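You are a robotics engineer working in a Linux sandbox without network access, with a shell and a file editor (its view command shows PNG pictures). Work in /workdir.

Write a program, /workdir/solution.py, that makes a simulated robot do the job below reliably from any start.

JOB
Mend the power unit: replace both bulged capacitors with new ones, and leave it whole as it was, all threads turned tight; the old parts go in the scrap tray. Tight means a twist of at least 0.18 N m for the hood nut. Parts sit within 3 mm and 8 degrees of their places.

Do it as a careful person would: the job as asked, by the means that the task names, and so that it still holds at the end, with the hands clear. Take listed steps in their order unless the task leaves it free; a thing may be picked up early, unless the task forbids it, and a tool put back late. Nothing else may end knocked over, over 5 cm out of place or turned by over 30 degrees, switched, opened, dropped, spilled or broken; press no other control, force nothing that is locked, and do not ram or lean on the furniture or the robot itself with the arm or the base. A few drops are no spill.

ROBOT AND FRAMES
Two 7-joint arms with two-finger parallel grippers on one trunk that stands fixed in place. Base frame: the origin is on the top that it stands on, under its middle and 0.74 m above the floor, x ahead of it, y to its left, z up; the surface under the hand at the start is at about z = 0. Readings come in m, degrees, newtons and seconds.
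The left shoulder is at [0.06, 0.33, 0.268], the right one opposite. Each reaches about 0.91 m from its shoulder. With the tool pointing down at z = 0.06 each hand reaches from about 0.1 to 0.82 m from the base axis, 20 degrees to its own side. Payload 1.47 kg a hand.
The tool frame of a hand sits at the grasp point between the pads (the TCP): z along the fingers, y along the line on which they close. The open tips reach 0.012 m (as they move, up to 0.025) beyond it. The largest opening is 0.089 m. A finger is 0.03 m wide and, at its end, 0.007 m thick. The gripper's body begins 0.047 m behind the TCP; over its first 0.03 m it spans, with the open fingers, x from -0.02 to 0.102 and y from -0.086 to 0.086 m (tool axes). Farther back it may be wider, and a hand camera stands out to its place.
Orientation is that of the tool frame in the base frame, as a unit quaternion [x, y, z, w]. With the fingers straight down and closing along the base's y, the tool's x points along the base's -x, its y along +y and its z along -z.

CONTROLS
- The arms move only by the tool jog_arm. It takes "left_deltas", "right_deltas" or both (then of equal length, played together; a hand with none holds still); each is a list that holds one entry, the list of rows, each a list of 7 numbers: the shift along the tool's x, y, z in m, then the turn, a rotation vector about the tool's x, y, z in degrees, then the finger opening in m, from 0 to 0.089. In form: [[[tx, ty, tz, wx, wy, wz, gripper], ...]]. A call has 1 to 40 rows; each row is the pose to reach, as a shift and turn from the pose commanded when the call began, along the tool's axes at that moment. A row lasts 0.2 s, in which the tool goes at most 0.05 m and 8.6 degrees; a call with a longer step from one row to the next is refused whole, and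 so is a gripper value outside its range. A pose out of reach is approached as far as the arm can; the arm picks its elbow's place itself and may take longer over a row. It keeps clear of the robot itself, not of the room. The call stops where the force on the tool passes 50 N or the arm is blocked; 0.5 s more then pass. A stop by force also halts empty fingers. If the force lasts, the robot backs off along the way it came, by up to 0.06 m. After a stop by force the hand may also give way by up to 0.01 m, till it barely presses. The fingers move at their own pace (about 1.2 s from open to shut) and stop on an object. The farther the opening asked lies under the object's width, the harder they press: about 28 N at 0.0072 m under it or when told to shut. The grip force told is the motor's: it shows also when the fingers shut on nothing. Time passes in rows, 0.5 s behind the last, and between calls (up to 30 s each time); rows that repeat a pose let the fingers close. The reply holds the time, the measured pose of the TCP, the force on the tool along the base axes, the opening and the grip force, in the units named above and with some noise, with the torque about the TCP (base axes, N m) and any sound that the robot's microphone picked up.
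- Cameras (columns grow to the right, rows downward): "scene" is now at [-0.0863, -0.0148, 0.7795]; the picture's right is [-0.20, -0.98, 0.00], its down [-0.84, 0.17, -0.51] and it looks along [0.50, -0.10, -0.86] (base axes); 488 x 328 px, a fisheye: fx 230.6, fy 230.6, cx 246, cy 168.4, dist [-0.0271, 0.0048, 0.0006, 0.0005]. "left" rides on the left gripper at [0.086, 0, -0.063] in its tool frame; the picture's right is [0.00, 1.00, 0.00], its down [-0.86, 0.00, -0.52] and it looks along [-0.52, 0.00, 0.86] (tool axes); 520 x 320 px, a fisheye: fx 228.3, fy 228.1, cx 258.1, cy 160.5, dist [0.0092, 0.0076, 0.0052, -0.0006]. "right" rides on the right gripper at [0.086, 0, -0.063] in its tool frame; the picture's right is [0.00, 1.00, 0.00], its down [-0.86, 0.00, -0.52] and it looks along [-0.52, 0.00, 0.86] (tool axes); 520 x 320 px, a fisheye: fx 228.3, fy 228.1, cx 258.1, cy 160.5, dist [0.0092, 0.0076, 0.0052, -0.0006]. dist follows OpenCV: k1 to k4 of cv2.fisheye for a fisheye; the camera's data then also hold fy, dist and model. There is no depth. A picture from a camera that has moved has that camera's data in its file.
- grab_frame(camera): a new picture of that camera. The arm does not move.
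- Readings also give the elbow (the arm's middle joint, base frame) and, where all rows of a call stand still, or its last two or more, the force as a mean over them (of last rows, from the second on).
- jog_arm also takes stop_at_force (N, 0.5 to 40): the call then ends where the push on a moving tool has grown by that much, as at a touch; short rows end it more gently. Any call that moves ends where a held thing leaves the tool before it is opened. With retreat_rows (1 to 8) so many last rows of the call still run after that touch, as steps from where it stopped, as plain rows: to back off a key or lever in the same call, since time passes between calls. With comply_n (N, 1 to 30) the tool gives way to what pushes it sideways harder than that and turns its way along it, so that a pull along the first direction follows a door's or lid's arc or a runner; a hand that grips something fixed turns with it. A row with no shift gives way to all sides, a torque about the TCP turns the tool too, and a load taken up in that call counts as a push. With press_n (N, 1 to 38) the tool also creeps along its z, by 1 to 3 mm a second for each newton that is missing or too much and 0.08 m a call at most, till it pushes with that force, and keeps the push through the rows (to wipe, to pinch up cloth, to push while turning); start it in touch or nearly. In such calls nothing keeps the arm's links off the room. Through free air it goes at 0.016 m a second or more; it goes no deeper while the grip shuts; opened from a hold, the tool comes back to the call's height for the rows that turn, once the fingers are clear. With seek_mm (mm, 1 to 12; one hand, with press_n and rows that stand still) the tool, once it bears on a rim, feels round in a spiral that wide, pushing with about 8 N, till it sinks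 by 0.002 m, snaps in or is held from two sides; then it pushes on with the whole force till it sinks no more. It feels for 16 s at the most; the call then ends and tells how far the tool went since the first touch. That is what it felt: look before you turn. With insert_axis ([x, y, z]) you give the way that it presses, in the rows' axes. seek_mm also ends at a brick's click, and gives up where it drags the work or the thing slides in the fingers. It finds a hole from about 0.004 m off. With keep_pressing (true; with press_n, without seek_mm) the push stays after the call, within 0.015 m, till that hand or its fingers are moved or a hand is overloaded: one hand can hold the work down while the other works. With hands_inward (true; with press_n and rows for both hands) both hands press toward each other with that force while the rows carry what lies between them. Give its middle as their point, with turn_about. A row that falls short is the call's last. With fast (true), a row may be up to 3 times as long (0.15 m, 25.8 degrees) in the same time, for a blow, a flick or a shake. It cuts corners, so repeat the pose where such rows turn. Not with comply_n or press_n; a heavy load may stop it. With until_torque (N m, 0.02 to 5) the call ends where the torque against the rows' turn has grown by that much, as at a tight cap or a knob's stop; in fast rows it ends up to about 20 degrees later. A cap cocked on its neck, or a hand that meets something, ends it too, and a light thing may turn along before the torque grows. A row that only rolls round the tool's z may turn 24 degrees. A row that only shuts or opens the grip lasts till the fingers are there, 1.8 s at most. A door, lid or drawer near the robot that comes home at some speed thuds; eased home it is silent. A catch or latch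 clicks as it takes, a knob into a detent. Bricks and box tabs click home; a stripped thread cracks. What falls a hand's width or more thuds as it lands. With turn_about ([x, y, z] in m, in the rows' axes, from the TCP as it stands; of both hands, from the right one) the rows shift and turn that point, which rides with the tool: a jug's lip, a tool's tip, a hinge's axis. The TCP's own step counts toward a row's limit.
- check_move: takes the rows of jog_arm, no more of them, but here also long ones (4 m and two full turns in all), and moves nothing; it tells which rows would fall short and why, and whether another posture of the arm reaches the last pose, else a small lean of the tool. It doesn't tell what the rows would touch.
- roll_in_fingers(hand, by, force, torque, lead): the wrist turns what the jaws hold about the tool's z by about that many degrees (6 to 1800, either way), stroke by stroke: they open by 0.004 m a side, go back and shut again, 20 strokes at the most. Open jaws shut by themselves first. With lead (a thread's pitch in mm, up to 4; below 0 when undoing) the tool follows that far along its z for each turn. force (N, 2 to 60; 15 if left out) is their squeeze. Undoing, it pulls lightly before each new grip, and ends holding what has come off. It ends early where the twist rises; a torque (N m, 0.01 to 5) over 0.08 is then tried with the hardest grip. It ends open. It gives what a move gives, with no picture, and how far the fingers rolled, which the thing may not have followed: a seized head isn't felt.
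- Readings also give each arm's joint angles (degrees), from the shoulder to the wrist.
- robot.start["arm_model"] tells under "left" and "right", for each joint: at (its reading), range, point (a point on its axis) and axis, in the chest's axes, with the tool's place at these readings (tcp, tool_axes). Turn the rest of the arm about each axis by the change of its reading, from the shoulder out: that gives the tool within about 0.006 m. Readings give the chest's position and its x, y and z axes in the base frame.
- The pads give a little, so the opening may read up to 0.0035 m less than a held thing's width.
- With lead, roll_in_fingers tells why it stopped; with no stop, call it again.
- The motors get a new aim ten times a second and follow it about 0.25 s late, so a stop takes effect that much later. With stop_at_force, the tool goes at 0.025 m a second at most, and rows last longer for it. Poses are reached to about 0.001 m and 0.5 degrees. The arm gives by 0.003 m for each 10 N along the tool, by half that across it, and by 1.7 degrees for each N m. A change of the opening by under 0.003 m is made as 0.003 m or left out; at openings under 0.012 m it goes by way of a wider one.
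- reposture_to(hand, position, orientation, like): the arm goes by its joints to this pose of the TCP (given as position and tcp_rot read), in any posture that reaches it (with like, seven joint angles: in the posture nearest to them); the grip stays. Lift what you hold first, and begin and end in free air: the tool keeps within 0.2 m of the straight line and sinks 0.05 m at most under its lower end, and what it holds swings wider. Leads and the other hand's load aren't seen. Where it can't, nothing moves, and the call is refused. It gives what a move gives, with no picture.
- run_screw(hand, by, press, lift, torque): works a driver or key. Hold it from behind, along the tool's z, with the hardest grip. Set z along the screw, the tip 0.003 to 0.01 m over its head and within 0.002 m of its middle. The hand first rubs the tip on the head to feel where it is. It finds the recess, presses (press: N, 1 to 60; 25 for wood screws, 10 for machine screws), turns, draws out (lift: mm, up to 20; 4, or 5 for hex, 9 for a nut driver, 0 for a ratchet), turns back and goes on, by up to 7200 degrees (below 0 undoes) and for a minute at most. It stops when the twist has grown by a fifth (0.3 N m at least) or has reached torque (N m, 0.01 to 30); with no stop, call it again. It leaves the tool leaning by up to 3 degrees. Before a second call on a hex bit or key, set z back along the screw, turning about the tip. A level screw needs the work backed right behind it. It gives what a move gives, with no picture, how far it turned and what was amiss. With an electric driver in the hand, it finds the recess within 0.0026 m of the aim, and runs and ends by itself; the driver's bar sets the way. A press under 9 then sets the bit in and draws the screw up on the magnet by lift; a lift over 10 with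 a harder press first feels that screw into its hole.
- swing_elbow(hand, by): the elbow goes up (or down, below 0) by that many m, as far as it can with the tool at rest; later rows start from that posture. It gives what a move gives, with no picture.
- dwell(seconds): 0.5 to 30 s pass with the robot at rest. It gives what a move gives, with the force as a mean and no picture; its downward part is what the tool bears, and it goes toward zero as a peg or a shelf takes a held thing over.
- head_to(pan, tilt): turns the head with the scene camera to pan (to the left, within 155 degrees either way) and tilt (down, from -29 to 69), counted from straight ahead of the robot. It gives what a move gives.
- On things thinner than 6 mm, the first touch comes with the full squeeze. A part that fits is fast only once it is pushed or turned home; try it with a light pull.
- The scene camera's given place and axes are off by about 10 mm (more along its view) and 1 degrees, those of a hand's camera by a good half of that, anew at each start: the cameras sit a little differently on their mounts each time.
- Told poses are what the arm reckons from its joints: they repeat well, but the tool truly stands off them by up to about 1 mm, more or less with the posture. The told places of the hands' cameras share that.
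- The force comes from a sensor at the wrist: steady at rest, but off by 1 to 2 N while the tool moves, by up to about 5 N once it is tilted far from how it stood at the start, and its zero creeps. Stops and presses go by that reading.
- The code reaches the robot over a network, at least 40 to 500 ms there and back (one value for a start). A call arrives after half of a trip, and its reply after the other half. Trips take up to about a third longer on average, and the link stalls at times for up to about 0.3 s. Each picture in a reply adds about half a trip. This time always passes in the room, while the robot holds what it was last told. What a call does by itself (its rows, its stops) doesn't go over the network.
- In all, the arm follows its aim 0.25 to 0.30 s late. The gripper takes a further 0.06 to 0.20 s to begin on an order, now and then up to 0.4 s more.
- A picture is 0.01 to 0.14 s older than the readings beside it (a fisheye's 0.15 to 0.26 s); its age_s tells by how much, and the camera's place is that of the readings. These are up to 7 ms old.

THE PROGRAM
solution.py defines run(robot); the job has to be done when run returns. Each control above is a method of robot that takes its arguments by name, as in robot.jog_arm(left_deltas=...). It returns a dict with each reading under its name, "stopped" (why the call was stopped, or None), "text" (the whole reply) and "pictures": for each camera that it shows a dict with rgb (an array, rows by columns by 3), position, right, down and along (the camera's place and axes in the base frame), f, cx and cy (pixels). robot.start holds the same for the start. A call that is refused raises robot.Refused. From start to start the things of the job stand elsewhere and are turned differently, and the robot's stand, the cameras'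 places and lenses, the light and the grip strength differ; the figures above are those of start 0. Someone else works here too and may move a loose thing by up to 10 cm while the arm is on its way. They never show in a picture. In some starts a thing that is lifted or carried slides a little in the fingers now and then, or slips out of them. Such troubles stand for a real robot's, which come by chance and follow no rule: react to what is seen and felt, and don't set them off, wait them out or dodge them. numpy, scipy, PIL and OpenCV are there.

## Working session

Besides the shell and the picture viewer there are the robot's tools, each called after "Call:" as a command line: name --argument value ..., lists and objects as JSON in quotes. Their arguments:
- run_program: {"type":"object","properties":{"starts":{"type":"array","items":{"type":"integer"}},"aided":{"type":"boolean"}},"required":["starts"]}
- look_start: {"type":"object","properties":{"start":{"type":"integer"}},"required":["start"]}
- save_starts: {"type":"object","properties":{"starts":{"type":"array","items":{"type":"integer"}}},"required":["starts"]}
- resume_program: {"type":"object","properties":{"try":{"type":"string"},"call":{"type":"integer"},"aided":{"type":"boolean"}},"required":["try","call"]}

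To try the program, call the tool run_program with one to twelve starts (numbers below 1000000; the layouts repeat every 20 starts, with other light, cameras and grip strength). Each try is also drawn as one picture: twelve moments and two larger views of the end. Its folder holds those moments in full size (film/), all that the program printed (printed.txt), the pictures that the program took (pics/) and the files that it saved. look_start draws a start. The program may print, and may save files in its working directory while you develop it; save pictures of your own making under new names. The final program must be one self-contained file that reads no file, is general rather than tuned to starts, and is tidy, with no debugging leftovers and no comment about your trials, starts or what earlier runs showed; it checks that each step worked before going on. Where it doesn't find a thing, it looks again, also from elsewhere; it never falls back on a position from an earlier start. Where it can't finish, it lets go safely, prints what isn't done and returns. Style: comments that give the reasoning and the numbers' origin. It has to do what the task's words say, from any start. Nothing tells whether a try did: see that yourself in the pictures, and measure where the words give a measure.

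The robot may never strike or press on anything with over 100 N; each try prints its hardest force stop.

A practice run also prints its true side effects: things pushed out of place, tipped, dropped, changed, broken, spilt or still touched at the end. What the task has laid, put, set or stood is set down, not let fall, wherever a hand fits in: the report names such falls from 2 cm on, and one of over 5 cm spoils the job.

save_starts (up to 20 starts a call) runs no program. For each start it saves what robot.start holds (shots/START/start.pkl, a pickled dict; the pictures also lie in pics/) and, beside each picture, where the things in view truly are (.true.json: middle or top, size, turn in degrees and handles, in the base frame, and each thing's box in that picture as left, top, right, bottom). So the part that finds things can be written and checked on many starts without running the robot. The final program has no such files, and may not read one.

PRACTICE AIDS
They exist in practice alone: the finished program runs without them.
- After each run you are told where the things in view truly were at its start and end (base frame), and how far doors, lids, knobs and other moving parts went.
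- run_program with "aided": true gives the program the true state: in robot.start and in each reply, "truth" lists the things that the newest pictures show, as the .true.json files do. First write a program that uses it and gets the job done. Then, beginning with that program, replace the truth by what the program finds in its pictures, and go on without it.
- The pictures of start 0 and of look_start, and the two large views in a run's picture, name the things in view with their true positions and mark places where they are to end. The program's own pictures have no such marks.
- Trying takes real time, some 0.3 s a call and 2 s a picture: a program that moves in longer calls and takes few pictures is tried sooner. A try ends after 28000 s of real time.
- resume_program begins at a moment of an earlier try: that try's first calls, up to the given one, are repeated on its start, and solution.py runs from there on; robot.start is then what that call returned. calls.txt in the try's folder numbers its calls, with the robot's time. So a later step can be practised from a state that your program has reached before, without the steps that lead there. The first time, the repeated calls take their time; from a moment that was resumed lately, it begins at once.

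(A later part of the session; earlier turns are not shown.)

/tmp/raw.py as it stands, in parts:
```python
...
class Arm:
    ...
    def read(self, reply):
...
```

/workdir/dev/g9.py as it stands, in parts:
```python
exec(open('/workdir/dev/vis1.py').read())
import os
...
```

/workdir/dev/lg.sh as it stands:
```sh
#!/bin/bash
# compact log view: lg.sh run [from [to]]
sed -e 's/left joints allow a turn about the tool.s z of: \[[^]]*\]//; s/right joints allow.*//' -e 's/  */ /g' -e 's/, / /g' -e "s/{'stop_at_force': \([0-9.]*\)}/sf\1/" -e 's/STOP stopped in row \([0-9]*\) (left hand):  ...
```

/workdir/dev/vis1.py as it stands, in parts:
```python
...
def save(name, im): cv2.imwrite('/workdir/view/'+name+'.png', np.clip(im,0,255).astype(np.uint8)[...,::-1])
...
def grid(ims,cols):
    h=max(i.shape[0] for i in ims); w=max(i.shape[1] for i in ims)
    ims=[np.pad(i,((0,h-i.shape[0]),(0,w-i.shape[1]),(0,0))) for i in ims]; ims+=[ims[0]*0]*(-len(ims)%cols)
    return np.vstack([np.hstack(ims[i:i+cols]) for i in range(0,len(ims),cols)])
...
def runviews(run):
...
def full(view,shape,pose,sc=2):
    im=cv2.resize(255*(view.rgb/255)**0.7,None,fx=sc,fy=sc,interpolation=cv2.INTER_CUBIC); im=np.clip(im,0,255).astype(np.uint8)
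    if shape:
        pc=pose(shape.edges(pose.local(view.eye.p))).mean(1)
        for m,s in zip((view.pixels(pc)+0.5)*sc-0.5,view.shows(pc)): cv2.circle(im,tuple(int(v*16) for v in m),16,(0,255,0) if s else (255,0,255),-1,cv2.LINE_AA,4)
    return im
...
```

Call:
run_program --starts '[140,141,142,144,145,146,147,149,150,153,155,157]' --aided true

```text
start 140: the program ran to its end; ended at 1401 s after 652 calls; force stops 0; side effects: none; picture: runs/026_start140/film.png
truly, at the start (base frame, m): vented hood middle [0.399, 0.1, 0.062], turned -90.0 degrees; capacitor middle [0.278, -0.143, 0.02], turned 4.0 degrees; capacitor middle [0.319, -0.16, 0.041], turned -90.0 degrees; hood nut middle [0.399, 0.198, 0.083], turned -90.0 degrees; hood nut middle [0.399, 0.002, 0.083], turned -90.0 degrees; scrap top [0.405, -0.168, 0.012], turned 96.0 degrees; power unit middle [0.399, 0.1, 0.05], turned -90.0 degrees; power unit leaflet middle [0.635, 0.1, 0.141], turned -90.0 degrees; power job board middle [0.474, 0.1, 0.012], turned -90.0 degrees; scrap tray middle [0.405, -0.168, 0.02], turned 96.0 degrees
truly, at the end (base frame, m): vented hood middle [0.399, 0.1, 0.062], turned -90.0 degrees; bulged capacitor middle [0.42, -0.199, 0.024], turned -84.0 degrees; bulged capacitor middle [0.415, -0.141, 0.024], turned -84.0 degrees; scrap top [0.405, -0.168, 0.012], turned 96.0 degrees; power unit middle [0.399, 0.1, 0.05], turned -90.0 degrees; power job board middle [0.474, 0.1, 0.012], turned -90.0 degrees; power unit leaflet middle [0.635, 0.1, 0.141], turned -90.0 degrees; pocket torch middle [0.085, -0.585, 0.048], turned -86.0 degrees; screen cloth middle [0.293, -0.686, 0.02], its own corners [[0.177, -0.641, 0.001], [0.224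, -0.76, 0.001], [0.358, -0.703, 0.001], [0.304, -0.585, 0.001]], 20% lying open; valve carton middle [0.015, -0.585, 0.038], turned -86.0 degrees; scrap tray middle [0.405, -0.168, 0.02], turned 96.0 degrees; caddy leaflet middle [0.529, -0.55, 0.133], turned -90.0 degrees
END Trouble the nut is not in the fingers 1400.9 ['install cap: the part slipped out of the fingers', 'install cap: the capacitor is no longer where it was seen', 'install cap: the new capacitor does not sit right', 'put back: the part slipped out of the fingers', 'put back: the part slipped out of the fingers', 'put back: the left nut is not in its place']

start 141: the program ran to its end; ended at 1334 s after 447 calls; force stops 0; side effects: none; picture: runs/026_start141/film.png
truly, at the start (base frame, m): vented hood middle [0.399, 0.05, 0.062], turned -90.0 degrees; capacitor middle [0.269, -0.13, 0.02], turned -45.0 degrees; capacitor middle [0.319, -0.21, 0.041], turned -90.0 degrees; hood nut middle [0.399, 0.148, 0.083], turned -90.0 degrees; hood nut middle [0.399, -0.048, 0.083], turned -90.0 degrees; scrap top [0.397, -0.24, 0.012], turned -95.0 degrees; scrap tray middle [0.397, -0.24, 0.02], turned -95.0 degrees; power unit middle [0.399, 0.05, 0.05], turned -90.0 degrees; power job board middle [0.474, 0.05, 0.012], turned -90.0 degrees; power unit leaflet middle [0.635, 0.05, 0.141], turned -90.0 degrees
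truly, at the end (base frame, m): clamp bar middle [0.399, 0.05, 0.071], turned -90.0 degrees; vented hood middle [0.398, 0.152, 0.078], turned -53.0 degrees; capacitor middle [0.399, -0.016, 0.043], turned -90.0 degrees; bulged capacitor middle [0.406, -0.273, 0.024], turned -94.0 degrees; bulged capacitor middle [0.402, -0.21, 0.024], turned -94.0 degrees; scrap top [0.397, -0.24, 0.012], turned -95.0 degrees; scrap tray middle [0.397, -0.24, 0.02], turned -95.0 degrees; pocket torch middle [0.085, -0.635, 0.048], turned -86.0 degrees; valve carton middle [0.015, -0.635, 0.038], turned -86.0 degrees; screen cloth middle [0.293, -0.736, 0.02], its own corners [[0.177, -0.691, 0.001], [0.224, -0.81, 0.001], [0.358, -0.753, 0.001], [0.304, -0.635, 0.001]], 20% lying open; caddy leaflet middle [0.529, -0.6, 0.133], turned -90.0 degrees; power unit middle [0.398, 0.05, 0.05], turned -90.0 degrees
END Trouble the hood is not to be found 1333.3 ['take off: the part slipped out of the fingers', 'put back: the part slipped out of the fingers', 'put back: the hood is not to be found', 'put back: the hood is not to be found', 'put back: the hood is not to be found', 'put back: the hood is not to be found']

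start 142: the program ran to its end; ended at 299 s after 139 calls; force stops 0; side effects: none; picture: runs/026_start142/film.png
truly, at the start (base frame, m): vented hood middle [0.399, 0.1, 0.062], turned -90.0 degrees; capacitor middle [0.244, -0.046, 0.02], turned 2.0 degrees; capacitor middle [0.373, -0.139, 0.02], turned -28.0 degrees; hood nut middle [0.399, 0.198, 0.083], turned -90.0 degrees; hood nut middle [0.399, 0.002, 0.083], turned -90.0 degrees; scrap top [0.325, -0.244, 0.012], turned -7.0 degrees; power unit middle [0.399, 0.1, 0.05], turned -90.0 degrees; power unit leaflet middle [0.635, 0.1, 0.141], turned -90.0 degrees; scrap tray middle [0.325, -0.244, 0.02], turned -7.0 degrees; power job board middle [0.474, 0.1, 0.012], turned -90.0 degrees
truly, at the end (base frame, m): vented hood middle [0.399, 0.1, 0.062], turned -90.0 degrees; capacitor middle [0.244, -0.046, 0.02], turned 2.0 degrees; capacitor middle [0.373, -0.139, 0.02], turned -28.0 degrees; hood nut middle [0.345, 0.395, 0.015], turned 151.0 degrees; hood nut middle [0.406, 0.057, 0.084], turned -109.0 degrees; scrap top [0.325, -0.244, 0.012], turned -7.0 degrees; power unit middle [0.399, 0.1, 0.05], turned -90.0 degrees; power job board middle [0.474, 0.1, 0.012], turned -90.0 degrees; power unit leaflet middle [0.635, 0.1, 0.141], turned -90.0 degrees; scrap tray middle [0.325, -0.244, 0.02], turned -7.0 degrees; pocket torch middle [0.085, -0.585, 0.048], turned -86.0 degrees; screen cloth middle [0.293, -0.686, 0.02], its own corners [[0.177, -0.641, 0.001], [0.224, -0.76, 0.001], [0.358, -0.703, 0.001], [0.304, -0.585, 0.001]], 20% lying open; valve carton middle [0.015, -0.585, 0.038], turned -86.0 degrees; caddy leaflet middle [0.529, -0.55, 0.133], turned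 -90.0 degrees
END Trouble the fingers met something on the way down 299.2 ['take off: the part slipped out of the fingers', 'take off: the part slipped out of the fingers', 'take off: the fingers met something on the way down', 'take off: the fingers met something on the way down', 'take off: the fingers met something on the way down', 'take off: the fingers met something on the way down']

start 144: the program ran to its end; ended at 347 s after 167 calls; force stops 0; side effects: none; picture: runs/026_start144/film.png
truly, at the start (base frame, m): vented hood middle [0.399, 0.1, 0.062], turned -90.0 degrees; capacitor middle [0.251, -0.112, 0.02], turned 134.0 degrees; capacitor middle [0.355, -0.181, 0.021], turned 127.0 degrees; hood nut middle [0.399, 0.198, 0.083], turned -90.0 degrees; hood nut middle [0.399, 0.002, 0.083], turned -90.0 degrees; scrap top [0.434, -0.135, 0.012], turned -90.0 degrees; power unit middle [0.399, 0.1, 0.05], turned -90.0 degrees; power job board middle [0.474, 0.1, 0.012], turned -90.0 degrees; power unit leaflet middle [0.635, 0.1, 0.141], turned -90.0 degrees; scrap tray middle [0.434, -0.135, 0.02], turned -90.0 degrees
truly, at the end (base frame, m): clamp bar middle [0.416, 0.141, 0.067], turned -50.0 degrees; vented hood middle [0.394, 0.305, 0.043], turned 0.0 degrees; capacitor middle [0.251, -0.112, 0.02], turned 134.0 degrees; capacitor middle [0.399, 0.122, 0.043], turned -90.0 degrees; capacitor middle [0.354, -0.181, 0.021], turned 127.0 degrees; capacitor middle [0.399, 0.034, 0.043], turned -90.0 degrees; bulged capacitor middle [0.399, 0.166, 0.043], turned -90.0 degrees; bulged capacitor middle [0.399, 0.078, 0.043], turned -90.0 degrees; scrap top [0.434, -0.135, 0.012], turned -90.0 degrees; power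 unit middle [0.399, 0.1, 0.05], turned -90.0 degrees; power job board middle [0.474, 0.1, 0.012], turned -90.0 degrees; power unit leaflet middle [0.635, 0.1, 0.141], turned -90.0 degrees; scrap tray middle [0.434, -0.135, 0.02], turned -90.0 degrees; pocket torch middle [0.085, -0.585, 0.048], turned -86.0 degrees; screen cloth middle [0.293, -0.686, 0.02], its own corners [[0.177, -0.641, 0.001], [0.224, -0.76, 0.001], [0.358, -0.703, 0.001], [0.304, -0.585, 0.001]], 20% lying open; valve carton middle [0.015, -0.585, 0.038], turned -86.0 degrees
END Trouble the fingers closed on 0.000 m instead of 0.016 m 347.0 ['take off: the part slipped out of the fingers', 'take off: the fingers closed on 0.000 m instead of 0.016 m', 'take off: the fingers closed on 0.000 m instead of 0.016 m', 'take off: the fingers closed on 0.000 m instead of 0.016 m', 'take off: the fingers closed on 0.000 m instead of 0.016 m', 'take off: the fingers closed on 0.000 m instead of 0.016 m']

start 145: the program ran to its end; ended at 1167 s after 528 calls; force stops 0; side effects: none; picture: runs/026_start145/film.png
truly, at the start (base frame, m): vented hood middle [0.349, 0.15, 0.062], turned -90.0 degrees; capacitor middle [0.216, -0.093, 0.02], turned 45.0 degrees; capacitor middle [0.269, -0.11, 0.041], turned -90.0 degrees; hood nut middle [0.349, 0.248, 0.083], turned -90.0 degrees; hood nut middle [0.349, 0.052, 0.083], turned -90.0 degrees; scrap top [0.361, -0.146, 0.012], turned -178.0 degrees; power unit leaflet middle [0.585, 0.15, 0.141], turned -90.0 degrees; power unit middle [0.349, 0.15, 0.05], turned -90.0 degrees; scrap tray middle [0.361, -0.146, 0.02], turned -178.0 degrees; power job board middle [0.424, 0.15, 0.012], turned -90.0 degrees
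truly, at the end (base frame, m): vented hood middle [0.349, 0.151, 0.062], turned -90.0 degrees; hood nut middle [0.349, 0.249, 0.083], turned -60.0 degrees; hood nut middle [0.349, 0.053, 0.083], turned 60.0 degrees; bulged capacitor middle [0.334, -0.137, 0.024], turned 2.0 degrees; bulged capacitor middle [0.388, -0.133, 0.024], turned 2.0 degrees; scrap top [0.361, -0.147, 0.012], turned -177.0 degrees; power unit middle [0.349, 0.151, 0.05], turned -90.0 degrees; power job board middle [0.424, 0.15, 0.012], turned -90.0 degrees; power unit leaflet middle [0.585, 0.15, 0.141], turned -90.0 degrees; scrap tray middle [0.361, -0.147, 0.02], turned -177.0 degrees; screen cloth middle [0.243, -0.636, 0.02], its own corners [[0.127, -0.591, 0.001], [0.174, -0.71, 0.001], [0.308, -0.653, 0.001], [0.255, -0.535, 0.001]], 20% lying open; pocket torch middle [0.035, -0.535, 0.048], turned -86.0 degrees; caddy leaflet middle [0.479, -0.5, 0.133], turned -90.0 degrees; valve carton middle [-0.035, -0.535, 0.038], turned -86.0 degrees
END ok 1167.2 ['take off: the part slipped out of the fingers', 'remove cap: the old capacitor is not in the tray', 'remove cap: the fallen capacitor cannot be gripped']

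start 146: the program ran to its end; ended at 1650 s after 600 calls; force stops 0; side effects: none; picture: runs/026_start146/film.png
truly, at the start (base frame, m): vented hood middle [0.349, 0.2, 0.062], turned -90.0 degrees; capacitor middle [0.21, -0.038, 0.02], turned 162.0 degrees; capacitor middle [0.319, -0.052, 0.02], turned 22.0 degrees; hood nut middle [0.349, 0.298, 0.083], turned -90.0 degrees; hood nut middle [0.349, 0.102, 0.083], turned -90.0 degrees; scrap top [0.384, -0.035, 0.012], turned -90.0 degrees; scrap tray middle [0.384, -0.035, 0.02], turned -90.0 degrees; power unit leaflet middle [0.585, 0.2, 0.141], turned -90.0 degrees; power job board middle [0.424, 0.2, 0.012], turned -90.0 degrees; power unit middle [0.349, 0.2, 0.05], turned -90.0 degrees
truly, at the end (base frame, m): clamp bar middle [0.345, 0.581, 0.004], turned 0.0 degrees; vented hood middle [0.344, 0.405, 0.043], turned 0.0 degrees; capacitor middle [0.349, 0.178, 0.043], turned -90.0 degrees; capacitor middle [0.349, 0.222, 0.043], turned -90.0 degrees; capacitor middle [0.319, -0.051, 0.02], turned 22.0 degrees; capacitor middle [0.349, 0.134, 0.043], turned -90.0 degrees; bulged capacitor middle [0.396, -0.067, 0.024], turned -90.0 degrees; bulged capacitor middle [0.381, -0.008, 0.024], turned -90.0 degrees; scrap top [0.384, -0.035, 0.012], turned -90.0 degrees; screen cloth middle [0.243, -0.586, 0.02], its own corners [[0.127, -0.541, 0.001], [0.174, -0.66, 0.001], [0.308, -0.603, 0.001], [0.254, -0.485, 0.001]], 20% lying open; scrap tray middle [0.384, -0.035, 0.02], turned -90.0 degrees; pocket torch middle [0.035, -0.485, 0.048], turned -86.0 degrees; power unit middle [0.349, 0.2, 0.05], turned -90.0 degrees; valve carton middle [-0.035, -0.485, 0.038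], turned -86.0 degrees; caddy leaflet middle [0.491, -0.45, 0.133], turned -93.0 degrees
END Trouble the hand fell short of its goal 1649.8 ['take off: the part slipped out of the fingers', 'install cap: the hand fell short of its goal', 'install cap: the hand fell short of its goal', 'install cap: the capacitor is no longer where it was seen', 'install cap: the hand fell short of its goal', 'install cap: the hand fell short of its goal']

start 147: the program ran to its end; ended at 1116 s after 479 calls; force stops 0; side effects: none; picture: runs/026_start147/film.png
truly, at the start (base frame, m): vented hood middle [0.399, 0.1, 0.062], turned -90.0 degrees; capacitor middle [0.271, -0.136, 0.02], turned -20.0 degrees; capacitor middle [0.321, -0.182, 0.041], turned -106.0 degrees; hood nut middle [0.399, 0.198, 0.083], turned -90.0 degrees; hood nut middle [0.399, 0.002, 0.083], turned -90.0 degrees; scrap top [0.422, -0.155, 0.012], turned 174.0 degrees; power unit middle [0.399, 0.1, 0.05], turned -90.0 degrees; scrap tray middle [0.422, -0.155, 0.02], turned 174.0 degrees; power job board middle [0.474, 0.1, 0.012], turned -90.0 degrees; power unit leaflet middle [0.635, 0.1, 0.141], turned -90.0 degrees
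truly, at the end (base frame, m): vented hood middle [0.398, 0.101, 0.062], turned -90.0 degrees; hood nut middle [0.398, 0.198, 0.083], turned 49.0 degrees; hood nut middle [0.398, 0.002, 0.083], turned -40.0 degrees; bulged capacitor middle [0.45, -0.145, 0.024], turned -6.0 degrees; bulged capacitor middle [0.396, -0.148, 0.024], turned -6.0 degrees; scrap top [0.422, -0.155, 0.012], turned 174.0 degrees; power unit middle [0.398, 0.1, 0.05], turned -90.0 degrees; power job board middle [0.474, 0.1, 0.012], turned -90.0 degrees; power unit leaflet middle [0.635, 0.1, 0.141], turned -90.0 degrees; scrap tray middle [0.422, -0.155, 0.02], turned 174.0 degrees; pocket torch middle [0.085, -0.585, 0.048], turned -86.0 degrees; screen cloth middle [0.293, -0.686, 0.02], its own corners [[0.177, -0.641, 0.001], [0.224, -0.76, 0.001], [0.358, -0.703, 0.001], [0.304, -0.585, 0.001]], 20% lying open; valve carton middle [0.015, -0.585, 0.038], turned -86.0 degrees; caddy leaflet middle [0.529, -0.55, 0.133], turned -90.0 degrees
END ok 1115.5 ['take off: the part slipped out of the fingers', 'install cap: the part slipped out of the fingers', 'put back: the part slipped out of the fingers']

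start 149: the program ran to its end; ended at 848 s after 397 calls; force stops 0; side effects: none; picture: runs/026_start149/film.png
truly, at the start (base frame, m): vented hood middle [0.349, 0.1, 0.062], turned -90.0 degrees; capacitor middle [0.179, -0.098, 0.02], turned -95.0 degrees; capacitor middle [0.269, -0.16, 0.041], turned -90.0 degrees; hood nut middle [0.349, 0.198, 0.083], turned -90.0 degrees; hood nut middle [0.349, 0.002, 0.083], turned -90.0 degrees; scrap top [0.374, -0.172, 0.012], turned -23.0 degrees; scrap tray middle [0.374, -0.172, 0.02], turned -23.0 degrees; power unit leaflet middle [0.585, 0.1, 0.141], turned -90.0 degrees; power unit middle [0.349, 0.1, 0.05], turned -90.0 degrees; power job board middle [0.424, 0.1, 0.012], turned -90.0 degrees; caddy leaflet middle [0.479, -0.55, 0.133], turned -90.0 degrees
truly, at the end (base frame, m): clamp bar middle [0.346, 0.481, 0.004], turned 0.0 degrees; vented hood middle [0.345, 0.305, 0.043], turned 0.0 degrees; capacitor middle [0.348, 0.166, 0.043], turned -90.0 degrees; capacitor middle [0.349, 0.122, 0.043], turned -90.0 degrees; capacitor middle [0.349, 0.078, 0.043], turned -90.0 degrees; capacitor middle [0.349, 0.034, 0.043], turned -90.0 degrees; hood nut middle [0.295, 0.396, 0.015], turned 62.0 degrees; hood nut middle [0.396, 0.403, 0.015], turned -15.0 degrees; bulged capacitor middle [0.404, -0.171, 0.024], turned -23.0 degrees; bulged capacitor middle [0.351, -0.16, 0.024], turned -23.0 degrees; scrap top [0.374, -0.172, 0.012], turned -23.0 degrees; screen cloth middle [0.243, -0.686, 0.02], its own corners [[0.127, -0.641, 0.001], [0.174, -0.76, 0.001], [0.308, -0.703, 0.001], [0.254, -0.585, 0.001]], 20% lying open; pocket torch middle [0.035, -0.585, 0.048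], turned -86.0 degrees; caddy leaflet middle [0.479, -0.55, 0.133], turned -90.0 degrees; power unit middle [0.349, 0.1, 0.05], turned -90.0 degrees; valve carton middle [-0.035, -0.585, 0.038], turned -86.0 degrees
END Trouble the fingers met something on the way down 847.5 ['take off: the part slipped out of the fingers', 'install cap: the part slipped out of the fingers', 'install cap: the capacitor is no longer where it was seen', 'put back: the fingers met something on the way down', 'put back: the fingers met something on the way down', 'put back: the fingers met something on the way down']

start 150: the program ran to its end; ended at 979 s after 446 calls; force stops 0; side effects: none; picture: runs/026_start150/film.png
truly, at the start (base frame, m): vented hood middle [0.399, 0.1, 0.062], turned -90.0 degrees; capacitor middle [0.266, -0.067, 0.02], turned -110.0 degrees; capacitor middle [0.319, -0.16, 0.041], turned -90.0 degrees; hood nut middle [0.399, 0.198, 0.083], turned -90.0 degrees; hood nut middle [0.399, 0.002, 0.083], turned -90.0 degrees; scrap top [0.434, -0.135, 0.012], turned -90.0 degrees; scrap tray middle [0.434, -0.135, 0.02], turned -90.0 degrees; power unit middle [0.399, 0.1, 0.05], turned -90.0 degrees; power unit leaflet middle [0.635, 0.1, 0.141], turned -90.0 degrees; power job board middle [0.474, 0.1, 0.012], turned -90.0 degrees
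truly, at the end (base frame, m): vented hood middle [0.4, 0.101, 0.062], turned -90.0 degrees; hood nut middle [0.399, 0.198, 0.083], turned 55.0 degrees; hood nut middle [0.399, 0.002, 0.083], turned 171.0 degrees; bulged capacitor middle [0.446, -0.167, 0.024], turned -90.0 degrees; bulged capacitor middle [0.432, -0.108, 0.024], turned -90.0 degrees; scrap top [0.434, -0.135, 0.012], turned -90.0 degrees; power unit middle [0.399, 0.1, 0.05], turned -90.0 degrees; power job board middle [0.474, 0.1, 0.012], turned -90.0 degrees; scrap tray middle [0.434, -0.135, 0.02], turned -90.0 degrees; power unit leaflet middle [0.635, 0.1, 0.141], turned -90.0 degrees; pocket torch middle [0.085, -0.585, 0.048], turned -86.0 degrees; screen cloth middle [0.293, -0.686, 0.02], its own corners [[0.177, -0.641, 0.001], [0.224, -0.76, 0.001], [0.358, -0.703, 0.001], [0.305, -0.585, 0.001]], 20% lying open; valve carton middle [0.015, -0.585, 0.038], turned -86.0 degrees; caddy leaflet middle [0.529, -0.55, 0.133], turned -90.0 degrees
END ok 978.7 ['take off: the part slipped out of the fingers', 'take off: the part slipped out of the fingers', 'install cap: the capacitor is no longer where it was seen']

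start 153: the program ran to its end; ended at 286 s after 129 calls; force stops 0; side effects: none; picture: runs/026_start153/film.png
truly, at the start (base frame, m): vented hood middle [0.399, 0.1, 0.062], turned -90.0 degrees; capacitor middle [0.231, -0.034, 0.02], turned 22.0 degrees; capacitor middle [0.339, -0.237, 0.02], turned 91.0 degrees; hood nut middle [0.399, 0.198, 0.083], turned -90.0 degrees; hood nut middle [0.399, 0.002, 0.083], turned -90.0 degrees; scrap top [0.434, -0.135, 0.012], turned -90.0 degrees; scrap tray middle [0.434, -0.135, 0.02], turned -90.0 degrees; power unit middle [0.399, 0.1, 0.05], turned -90.0 degrees; power job board middle [0.474, 0.1, 0.012], turned -90.0 degrees; power unit leaflet middle [0.635, 0.1, 0.141], turned -90.0 degrees
truly, at the end (base frame, m): vented hood middle [0.399, 0.1, 0.062], turned -90.0 degrees; capacitor middle [0.231, -0.034, 0.02], turned 22.0 degrees; capacitor middle [0.339, -0.237, 0.02], turned 91.0 degrees; hood nut middle [0.345, 0.396, 0.015], turned 60.0 degrees; hood nut middle [0.44, 0.128, 0.083], turned -51.0 degrees; scrap top [0.434, -0.135, 0.012], turned -90.0 degrees; power unit middle [0.399, 0.1, 0.05], turned -90.0 degrees; power job board middle [0.474, 0.1, 0.012], turned -90.0 degrees; power unit leaflet middle [0.635, 0.1, 0.141], turned -90.0 degrees; scrap tray middle [0.434, -0.135, 0.02], turned -90.0 degrees; pocket torch middle [0.085, -0.585, 0.048], turned -86.0 degrees; screen cloth middle [0.293, -0.686, 0.02], its own corners [[0.177, -0.641, 0.001], [0.224, -0.76, 0.001], [0.358, -0.703, 0.001], [0.304, -0.585, 0.001]], 20% lying open; valve carton middle [0.015, -0.585, 0.038], turned -86.0 degrees; caddy leaflet middle [0.529, -0.55, 0.133], turned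 -90.0 degrees
END Trouble the fingers met something on the way down 285.6 ['take off: the part slipped out of the fingers', 'take off: the part slipped out of the fingers', 'take off: the fingers met something on the way down', 'take off: the fingers met something on the way down', 'take off: the fingers met something on the way down', 'take off: the fingers met something on the way down']

start 155: the program ran to its end; ended at 1111 s after 555 calls; force stops 0; side effects: none; picture: runs/026_start155/film.png
truly, at the start (base frame, m): vented hood middle [0.399, 0.1, 0.062], turned -90.0 degrees; capacitor middle [0.282, -0.115, 0.02], turned 5.0 degrees; capacitor middle [0.357, -0.21, 0.02], turned -52.0 degrees; hood nut middle [0.399, 0.198, 0.083], turned -90.0 degrees; hood nut middle [0.399, 0.002, 0.083], turned -90.0 degrees; scrap top [0.434, -0.135, 0.012], turned -90.0 degrees; power unit middle [0.399, 0.1, 0.05], turned -90.0 degrees; power unit leaflet middle [0.635, 0.1, 0.141], turned -90.0 degrees; power job board middle [0.474, 0.1, 0.012], turned -90.0 degrees; scrap tray middle [0.434, -0.135, 0.02], turned -90.0 degrees
truly, at the end (base frame, m): vented hood middle [0.399, 0.101, 0.062], turned -90.0 degrees; hood nut middle [0.397, 0.199, 0.083], turned 90.0 degrees; hood nut middle [0.399, 0.003, 0.083], turned -56.0 degrees; bulged capacitor middle [0.446, -0.166, 0.024], turned -90.0 degrees; bulged capacitor middle [0.436, -0.108, 0.024], turned -90.0 degrees; scrap top [0.434, -0.135, 0.012], turned -90.0 degrees; power unit middle [0.398, 0.101, 0.05], turned -90.0 degrees; power job board middle [0.474, 0.1, 0.012], turned -90.0 degrees; scrap tray middle [0.434, -0.135, 0.02], turned -90.0 degrees; power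 unit leaflet middle [0.635, 0.1, 0.141], turned -90.0 degrees; pocket torch middle [0.085, -0.585, 0.048], turned -86.0 degrees; screen cloth middle [0.293, -0.686, 0.02], its own corners [[0.177, -0.641, 0.001], [0.224, -0.76, 0.001], [0.358, -0.703, 0.001], [0.305, -0.585, 0.001]], 20% lying open; valve carton middle [0.015, -0.585, 0.038], turned -86.0 degrees; caddy leaflet middle [0.529, -0.55, 0.133], turned -90.0 degrees
END ok 1110.7 ['take off: the part slipped out of the fingers', 'take off: the part slipped out of the fingers', 'put back: the part slipped out of the fingers', 'put back: the fingers closed on 0.014 m instead of 0.026 m', 'put back: the part slipped out of the fingers']

start 157: the program ran to its end; ended at 2202 s after 1002 calls; force stops 0; side effects: none; picture: runs/026_start157/film.png
truly, at the start (base frame, m): vented hood middle [0.399, 0.05, 0.062], turned -90.0 degrees; capacitor middle [0.259, -0.091, 0.02], turned 6.0 degrees; capacitor middle [0.314, -0.277, 0.02], turned 139.0 degrees; hood nut middle [0.399, 0.148, 0.083], turned -90.0 degrees; hood nut middle [0.399, -0.048, 0.083], turned -90.0 degrees; scrap top [0.416, -0.238, 0.012], turned 81.0 degrees; scrap tray middle [0.416, -0.238, 0.02], turned 81.0 degrees; power unit middle [0.399, 0.05, 0.05], turned -90.0 degrees; power unit leaflet middle [0.635, 0.05, 0.141], turned -90.0 degrees; power job board middle [0.474, 0.05, 0.012], turned -90.0 degrees
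truly, at the end (base frame, m): vented hood middle [0.4, 0.05, 0.062], turned -90.0 degrees; hood nut middle [0.408, 0.292, 0.015], turned 97.0 degrees; bulged capacitor middle [0.422, -0.272, 0.024], turned -99.0 degrees; bulged capacitor middle [0.432, -0.21, 0.024], turned -99.0 degrees; scrap top [0.416, -0.238, 0.012], turned 81.0 degrees; power unit middle [0.399, 0.05, 0.05], turned -90.0 degrees; power job board middle [0.474, 0.05, 0.012], turned -90.0 degrees; power unit leaflet middle [0.635, 0.05, 0.141], turned -90.0 degrees; pocket torch middle [0.085, -0.635, 0.048], turned -86.0 degrees; valve carton middle [0.015, -0.635, 0.038], turned -86.0 degrees; screen cloth middle [0.293, -0.736, 0.02], its own corners [[0.177, -0.691, 0.001], [0.224, -0.81, 0.001], [0.358, -0.753, 0.001], [0.304, -0.635, 0.001]], 20% lying open; caddy leaflet middle [0.529, -0.6, 0.133], turned -90.0 degrees
END AssertionError time cap 2201.6 ['take off: the part slipped out of the fingers', 'take off: the part slipped out of the fingers', 'remove cap: the old capacitor is not in the tray', 'remove cap: no such capacitor is to be found', 'remove cap: the hand fell short of its goal', 'remove cap: the hand fell short of its goal']
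```

```bash
cd /workdir; for s in 142 153; do echo "--- $s"; W=200 dev/lg.sh 026_start$s | grep -n -m1 DROP; W=210 dev/lg.sh 026_start$s | sed -n '/== 3 /,$p' | grep -v 'until\|^ *\[[0-9]*\] t=[0-9.]* l[0-9][0-9] ' | head -60 | tail -42; done
```

```text
--- 142
32:== DROP left nut [-33. 217. 135.]
* pick right nut 0.96 [404.4 58.53 90. ] -174.52 [-0. 0. 1.] 0
 [87] t=227.4 l4 sf8 p=[404.4 58.7 129.4] yaw=-180.3 F=[0.1 0.1 -0.5] Tz=0.0 w=0.0399 
 [88] t=228.4 l2 p=[404.5 58.5 129.7] yaw=-180.3 F=[0.1 0.2 -0.1] Tz=0.0 w=0.0399 
 [89] t=229.8 l5 sf7 p=[404.7 58.1 120.3] yaw=-180.3 F=[-0.3 0.5 0.8] Tz=0.0 w=0.0399 TOUCH r4
take off: the fingers met something on the way down
 [90] t=230.8 l2 p=[405.1 58.5 134.5] yaw=-180.3 F=[0.1 0.0 0.1] Tz=0.0 w=0.0399 
* locate right nut 0.98 [404.75 58.37 90. ] -174.81 [-0. 0. 1.]
* locate right nut 0.98 [404.9 58.83 90. ] 174.11 [-0. 0. 1.]
* pick right nut 0.96 [404.87 58.38 90. ] 173.02 [-0. 0. 1.] 0
 [99] t=244.3 l4 sf8 p=[404.8 58.4 129.2] yaw=-180.3 F=[-0.4 -0.3 0.5] Tz=0.01 w=0.0399 
 [100] t=245.3 l2 p=[404.9 58.3 129.5] yaw=-180.3 F=[-0.2 -0.1 0.4] Tz=0.01 w=0.0399 
 [101] t=246.7 l5 sf7 p=[405.3 58.1 120.2] yaw=-180.3 F=[0.4 0.3 0.5] Tz=0.02 w=0.0399 TOUCH r4
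take off: the fingers met something on the way down
 [102] t=247.7 l2 p=[405.1 58.3 135.2] yaw=-180.3 F=[0.1 -0.2 0.3] Tz=0.01 w=0.0399 
* locate right nut 0.98 [404.78 58.38 90. ] 177.42 [-0. 0. 1.]
* locate right nut 0.98 [404.74 58.69 90. ] -175.87 [-0. 0. 1.]
* pick right nut 0.96 [404.92 58.37 90. ] -175.19 [-0. 0. 1.] 0
 [111] t=261.2 l4 sf8 p=[405. 58.3 129.5] yaw=-180.3 F=[0.1 0.2 -0.4] Tz=0.01 w=0.0399 
 [112] t=262.2 l2 p=[405. 58.4 129.7] yaw=-180.3 F=[0.0 0.2 -0.4] Tz=0.0 w=0.0399 
 [113] t=263.6 l5 sf7 p=[404.6 57.8 120.4] yaw=-180.3 F=[-0.4 0.4 0.6] Tz=0.01 w=0.0399 TOUCH r4
take off: the fingers met something on the way down
 [114] t=264.6 l2 p=[405.3 58.1 135. ] yaw=-180.3 F=[-0.1 0.0 0.0] Tz=0.0 w=0.0399 
* locate right nut 0.98 [404.79 58.26 90. ] 172.66 [-0. 0. 1.]
* locate right nut 0.97 [405.06 58.59 90. ] 172.04 [-0. 0. 1.]
* pick right nut 0.96 [404.85 58.26 90. ] 171.71 [0. 0. 1.] 0
 [123] t=278.0 l4 sf8 p=[405.3 58.1 129.3] yaw=-180.5 F=[0.0 0.0 0.2] Tz=0.02 w=0.0399 
 [124] t=279.0 l2 p=[405.2 58.1 129.2] yaw=-180.5 F=[0.0 0.1 0.2] Tz=0.02 w=0.0399 
 [125] t=280.5 l5 sf7 p=[405.5 57.6 120.1] yaw=-180.5 lean=-0.3 F=[-0.5 0.4 1.0] Tz=0.02 w=0.0399 TOUCH r4
take off: the fingers met something on the way down
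 [126] t=281.4 l2 p=[404.9 58.6 135.3] yaw=-180.5 F=[-0.1 0.2 -0.1] Tz=0.01 w=0.0399 
* locate right nut 0.98 [405.04 57.93 90. ] 177.59 [-0. 0. 1.]
* locate right nut 0.98 [404.83 58.09 90. ] -175.81 [-0. 0. 1.]
* pick right nut 0.96 [404.94 57.78 90. ] -174.63 [-0. 0. 1.] 0
 [135] t=294.9 l4 sf8 p=[404.9 57.3 129.3] yaw=-180.3 F=[-0.4 0.0 -0.1] Tz=0.02 w=0.0399 
 [136] t=295.9 l2 p=[405.1 57.3 129.7] yaw=-180.3 F=[-0.1 0.3 -0.1] Tz=0.02 w=0.0399 
 [137] t=296.9 l2 p=[405.6 58.3 129.5] yaw=-180.3 F=[0.0 0.1 -0.1] Tz=0.01 w=0.0399 
 [138] t=298.3 l5 sf7 p=[405. 57.8 120.1] yaw=-180.3 F=[-0.4 0.3 1.1] Tz=0.01 w=0.0399 TOUCH r4
take off: the fingers met something on the way down
 [139] t=299.2 l2 p=[404.9 58.3 135.1] yaw=-180.3 F=[0.0 0.1 -0.2] Tz=0.01 w=0.0399 
Traceback (most recent call last):
<run_path>.Trouble: the fingers met something on the way down
END Trouble the fingers met something on the way down 299.2
--- 153
 [68] t=205.3 l2 p=[440.4 119.9 129.5] yaw=-90.3 F=[-0.3 0.2 0.1] Tz=-0.01 w=0.0399 
 [69] t=206.4 l2 p=[440.4 119.9 129.4] yaw=-90.3 F=[-0.3 0.1 0.0] Tz=0.0 w=0.0399 
 [70] t=208.0 l5 sf7 p=[441.1 120.4 104.1] yaw=-90.3 F=[-0.5 0.1 -0.2] Tz=-0.01 w=0.0399 
 [71] t=209.4 l1 p=[440.8 120.7 104.9] yaw=-90.5 lean=-0.3 F=[-0.2 0.1 0.3] Tz=-0.01 w=0.0258 
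* gripped [-0.07 0. 14.9 ]
 [72] t=210.8 l4 {'stop_at_force': np.float64(10.3)} p=[440.8 120.5 123. ] yaw=-90.3 lean=-0.3 F=[-0.3 -0.1 -0.4] Tz=-0.01 w=0.0258 
take off: the part slipped out of the fingers
 [74] t=213.4 l1 p=[441.6 154.7 135.1] yaw=-112.6 F=[0.0 0.3 0.1] Tz=-0.01 w=0.0099 
* locate right nut 0.30 [445.52 142.28 120.1 ] 158.54 [-0. -0. 1.]
 [77] t=219.6 l3 p=[441.6 184.7 180.2] yaw=89.9 F=[-0.1 0.0 0.0] Tz=-0.02 w=0.0099 
 [79] t=222.7 l3 p=[439.6 179.7 180.1] yaw=89.9 F=[-0.2 0.2 0.2] Tz=-0.01 w=0.0099 
* locate right nut 0.97 [439.88 127.49 90. ] 10.27 [0. 0. 1.]
 [81] t=225.1 l8 p=[444.7 421.3 219.7] yaw=-270.0 F=[-0.3 -0.2 -0.3] Tz=-0.02 w=0.0099 
 [83] t=227.5 l8 p=[440.2 179.8 180.5] yaw=-270.0 F=[-0.3 -0.1 0.0] Tz=-0.01 w=0.0099 
* locate right nut 0.97 [439.97 127.33 90. ] -165.12 [0. 0. 1.]
 [85] t=229.1 l4 p=[440.2 126.8 144.5] yaw=89.8 F=[0.1 0.6 -0.2] Tz=-0.01 w=0.0399 
* pick right nut 0.80 [440.05 127.08 90. ] -163.48 [0. 0. 1.] 0
 [87] t=230.8 l4 sf8 p=[440.4 127.1 129. ] yaw=-270.0 F=[-0.1 0.4 0.0] Tz=-0.01 w=0.0399 
 [88] t=231.8 l2 p=[440.4 127. 129.3] yaw=89.8 F=[-0.1 0.4 0.1] Tz=-0.01 w=0.0399 
 [89] t=233.6 l5 sf7 p=[440.9 126.9 113.1] yaw=89.9 F=[0.1 0.2 -0.4] Tz=-0.01 w=0.0399 TOUCH r5
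take off: the fingers met something on the way down
 [90] t=234.6 l2 p=[440.1 127.3 135.3] yaw=89.9 F=[0.0 0.0 -0.3] Tz=-0.01 w=0.0399 
 [91] t=236.0 l4 p=[440. 179.9 179.9] yaw=-270.0 F=[0.0 -0.3 -0.3] Tz=-0.01 w=0.0399 
* locate right nut 0.97 [439.64 127.36 90. ] -171.27 [0. 0. 1.]
 [93] t=238.5 l8 p=[444.4 421. 220.4] yaw=-270.0 F=[-0.2 0.1 0.1] Tz=-0.02 w=0.0399 
 [95] t=240.9 l8 p=[439.6 178.9 180.2] yaw=89.9 F=[-0.2 0.1 -0.2] Tz=-0.01 w=0.0399 
* locate right nut 0.97 [439.66 127.83 90. ] -175.11 [0. 0. 1.]
* pick right nut 0.80 [439.68 127.96 90. ] -156.08 [0. 0. 1.] 0
 [99] t=248.2 l4 sf8 p=[440.1 127.7 129.8] yaw=-89.9 F=[-0.5 0.2 0.1] Tz=-0.01 w=0.0399 
 [100] t=249.2 l2 p=[440.1 127.6 130. ] yaw=-89.9 F=[-0.5 0.2 0.1] Tz=-0.01 w=0.0399 
 [101] t=250.3 l2 p=[440.1 127.6 130. ] yaw=-89.9 F=[-0.5 0.2 0.2] Tz=-0.01 w=0.0399 
 [102] t=252.0 l5 sf7 p=[439.6 127.4 113.3] yaw=-89.9 F=[-0.1 0.4 1.0] Tz=-0.01 w=0.0399 TOUCH r5
take off: the fingers met something on the way down
 [103] t=253.0 l2 p=[439.7 128.3 135.2] yaw=-89.9 F=[-0.5 0.0 -0.2] Tz=-0.01 w=0.0399 
* locate right nut 0.96 [439.85 127.71 90. ] -178.39 [0. 0. 1.]
 [106] t=260.8 l8 p=[444.5 421.5 219.7] yaw=90.0 F=[-0.3 0.0 0.1] Tz=-0.01 w=0.0399 
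 [108] t=263.4 l8 p=[440. 179.8 180.3] yaw=90.0 F=[-0.3 0.1 0.1] Tz=-0.01 w=0.0399 
* locate right nut 0.97 [439.83 128.04 90. ] -179.29 [0. 0. 1.]
 [110] t=265.0 l4 p=[439.8 128. 144.7] yaw=90.0 F=[-0.2 0.1 0.0] Tz=-0.01 w=0.0399 
* pick right nut 0.84 [439.8 128.68 86.77] -171.46 [-0. -0. 1.] 0
 [112] t=266.7 l4 sf8 p=[440.4 128.7 126.3] yaw=90.0 F=[-0.1 0.3 -0.2] Tz=-0.01 w=0.0399 
 [113] t=267.7 l2 p=[440.4 128.7 126.5] yaw=90.0 F=[0.0 0.5 -0.2] Tz=-0.01 w=0.0399 
```

```bash
cd /workdir; cat > dev/pv.py <<'E'
# usage: pv.py run n1 n2 ...   (picture numbers = call numbers) -> view/a.png
exec(open('/workdir/dev/vis1.py').read())
ims=[]
for a in sys.argv[1:]:
    if 'start' in a: V=runviews(a); continue
    n=max(k for k in V if k<=int(a)); ims.append(full(V[n],None,None,1.25)); cv2.putText(ims[-1],str(n),(5,20),0,0.6,(255,255,0),2)
save('a',grid(ims,2))
E
python3 dev/pv.py 026_start153 80 86 111 026_start142 86 ; grep -n "DROP" runs/026_start153/log.txt; grep -n "slip\|left the" runs/026_start153/log.txt | cut -c1-300
```

```text
65:  [53] t=182.7 l24  p=[418.3 167.1 134.8] yaw=-163.7 lean=0.1 F=[-0.3, 0.1, 0.0] Tz=-0.01 w=0.0 q=[ 48  -7 -23 141  -4  46  44] STOP stopped in row 11 (left hand): the held thing left the tool; the commanded pose is now the left joints allow a turn about the tool's z of: [220.0, -130.0]
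66:take off: the part slipped out of the fingers
91:  [73] t=212.1 l24  p=[441.5 154.6 135. ] yaw=-112.6 lean=-0.1 F=[0.1, 0.3, 0.4] Tz=-0.01 w=0.0 q=[ 45  -2 -20 136  -1  46  93] STOP stopped in row 4 (left hand): the held thing left the tool; the commanded pose is now the  left joints allow a turn about the tool's z of: [260.0, -80.0]
92:take off: the part slipped out of the fingers
```

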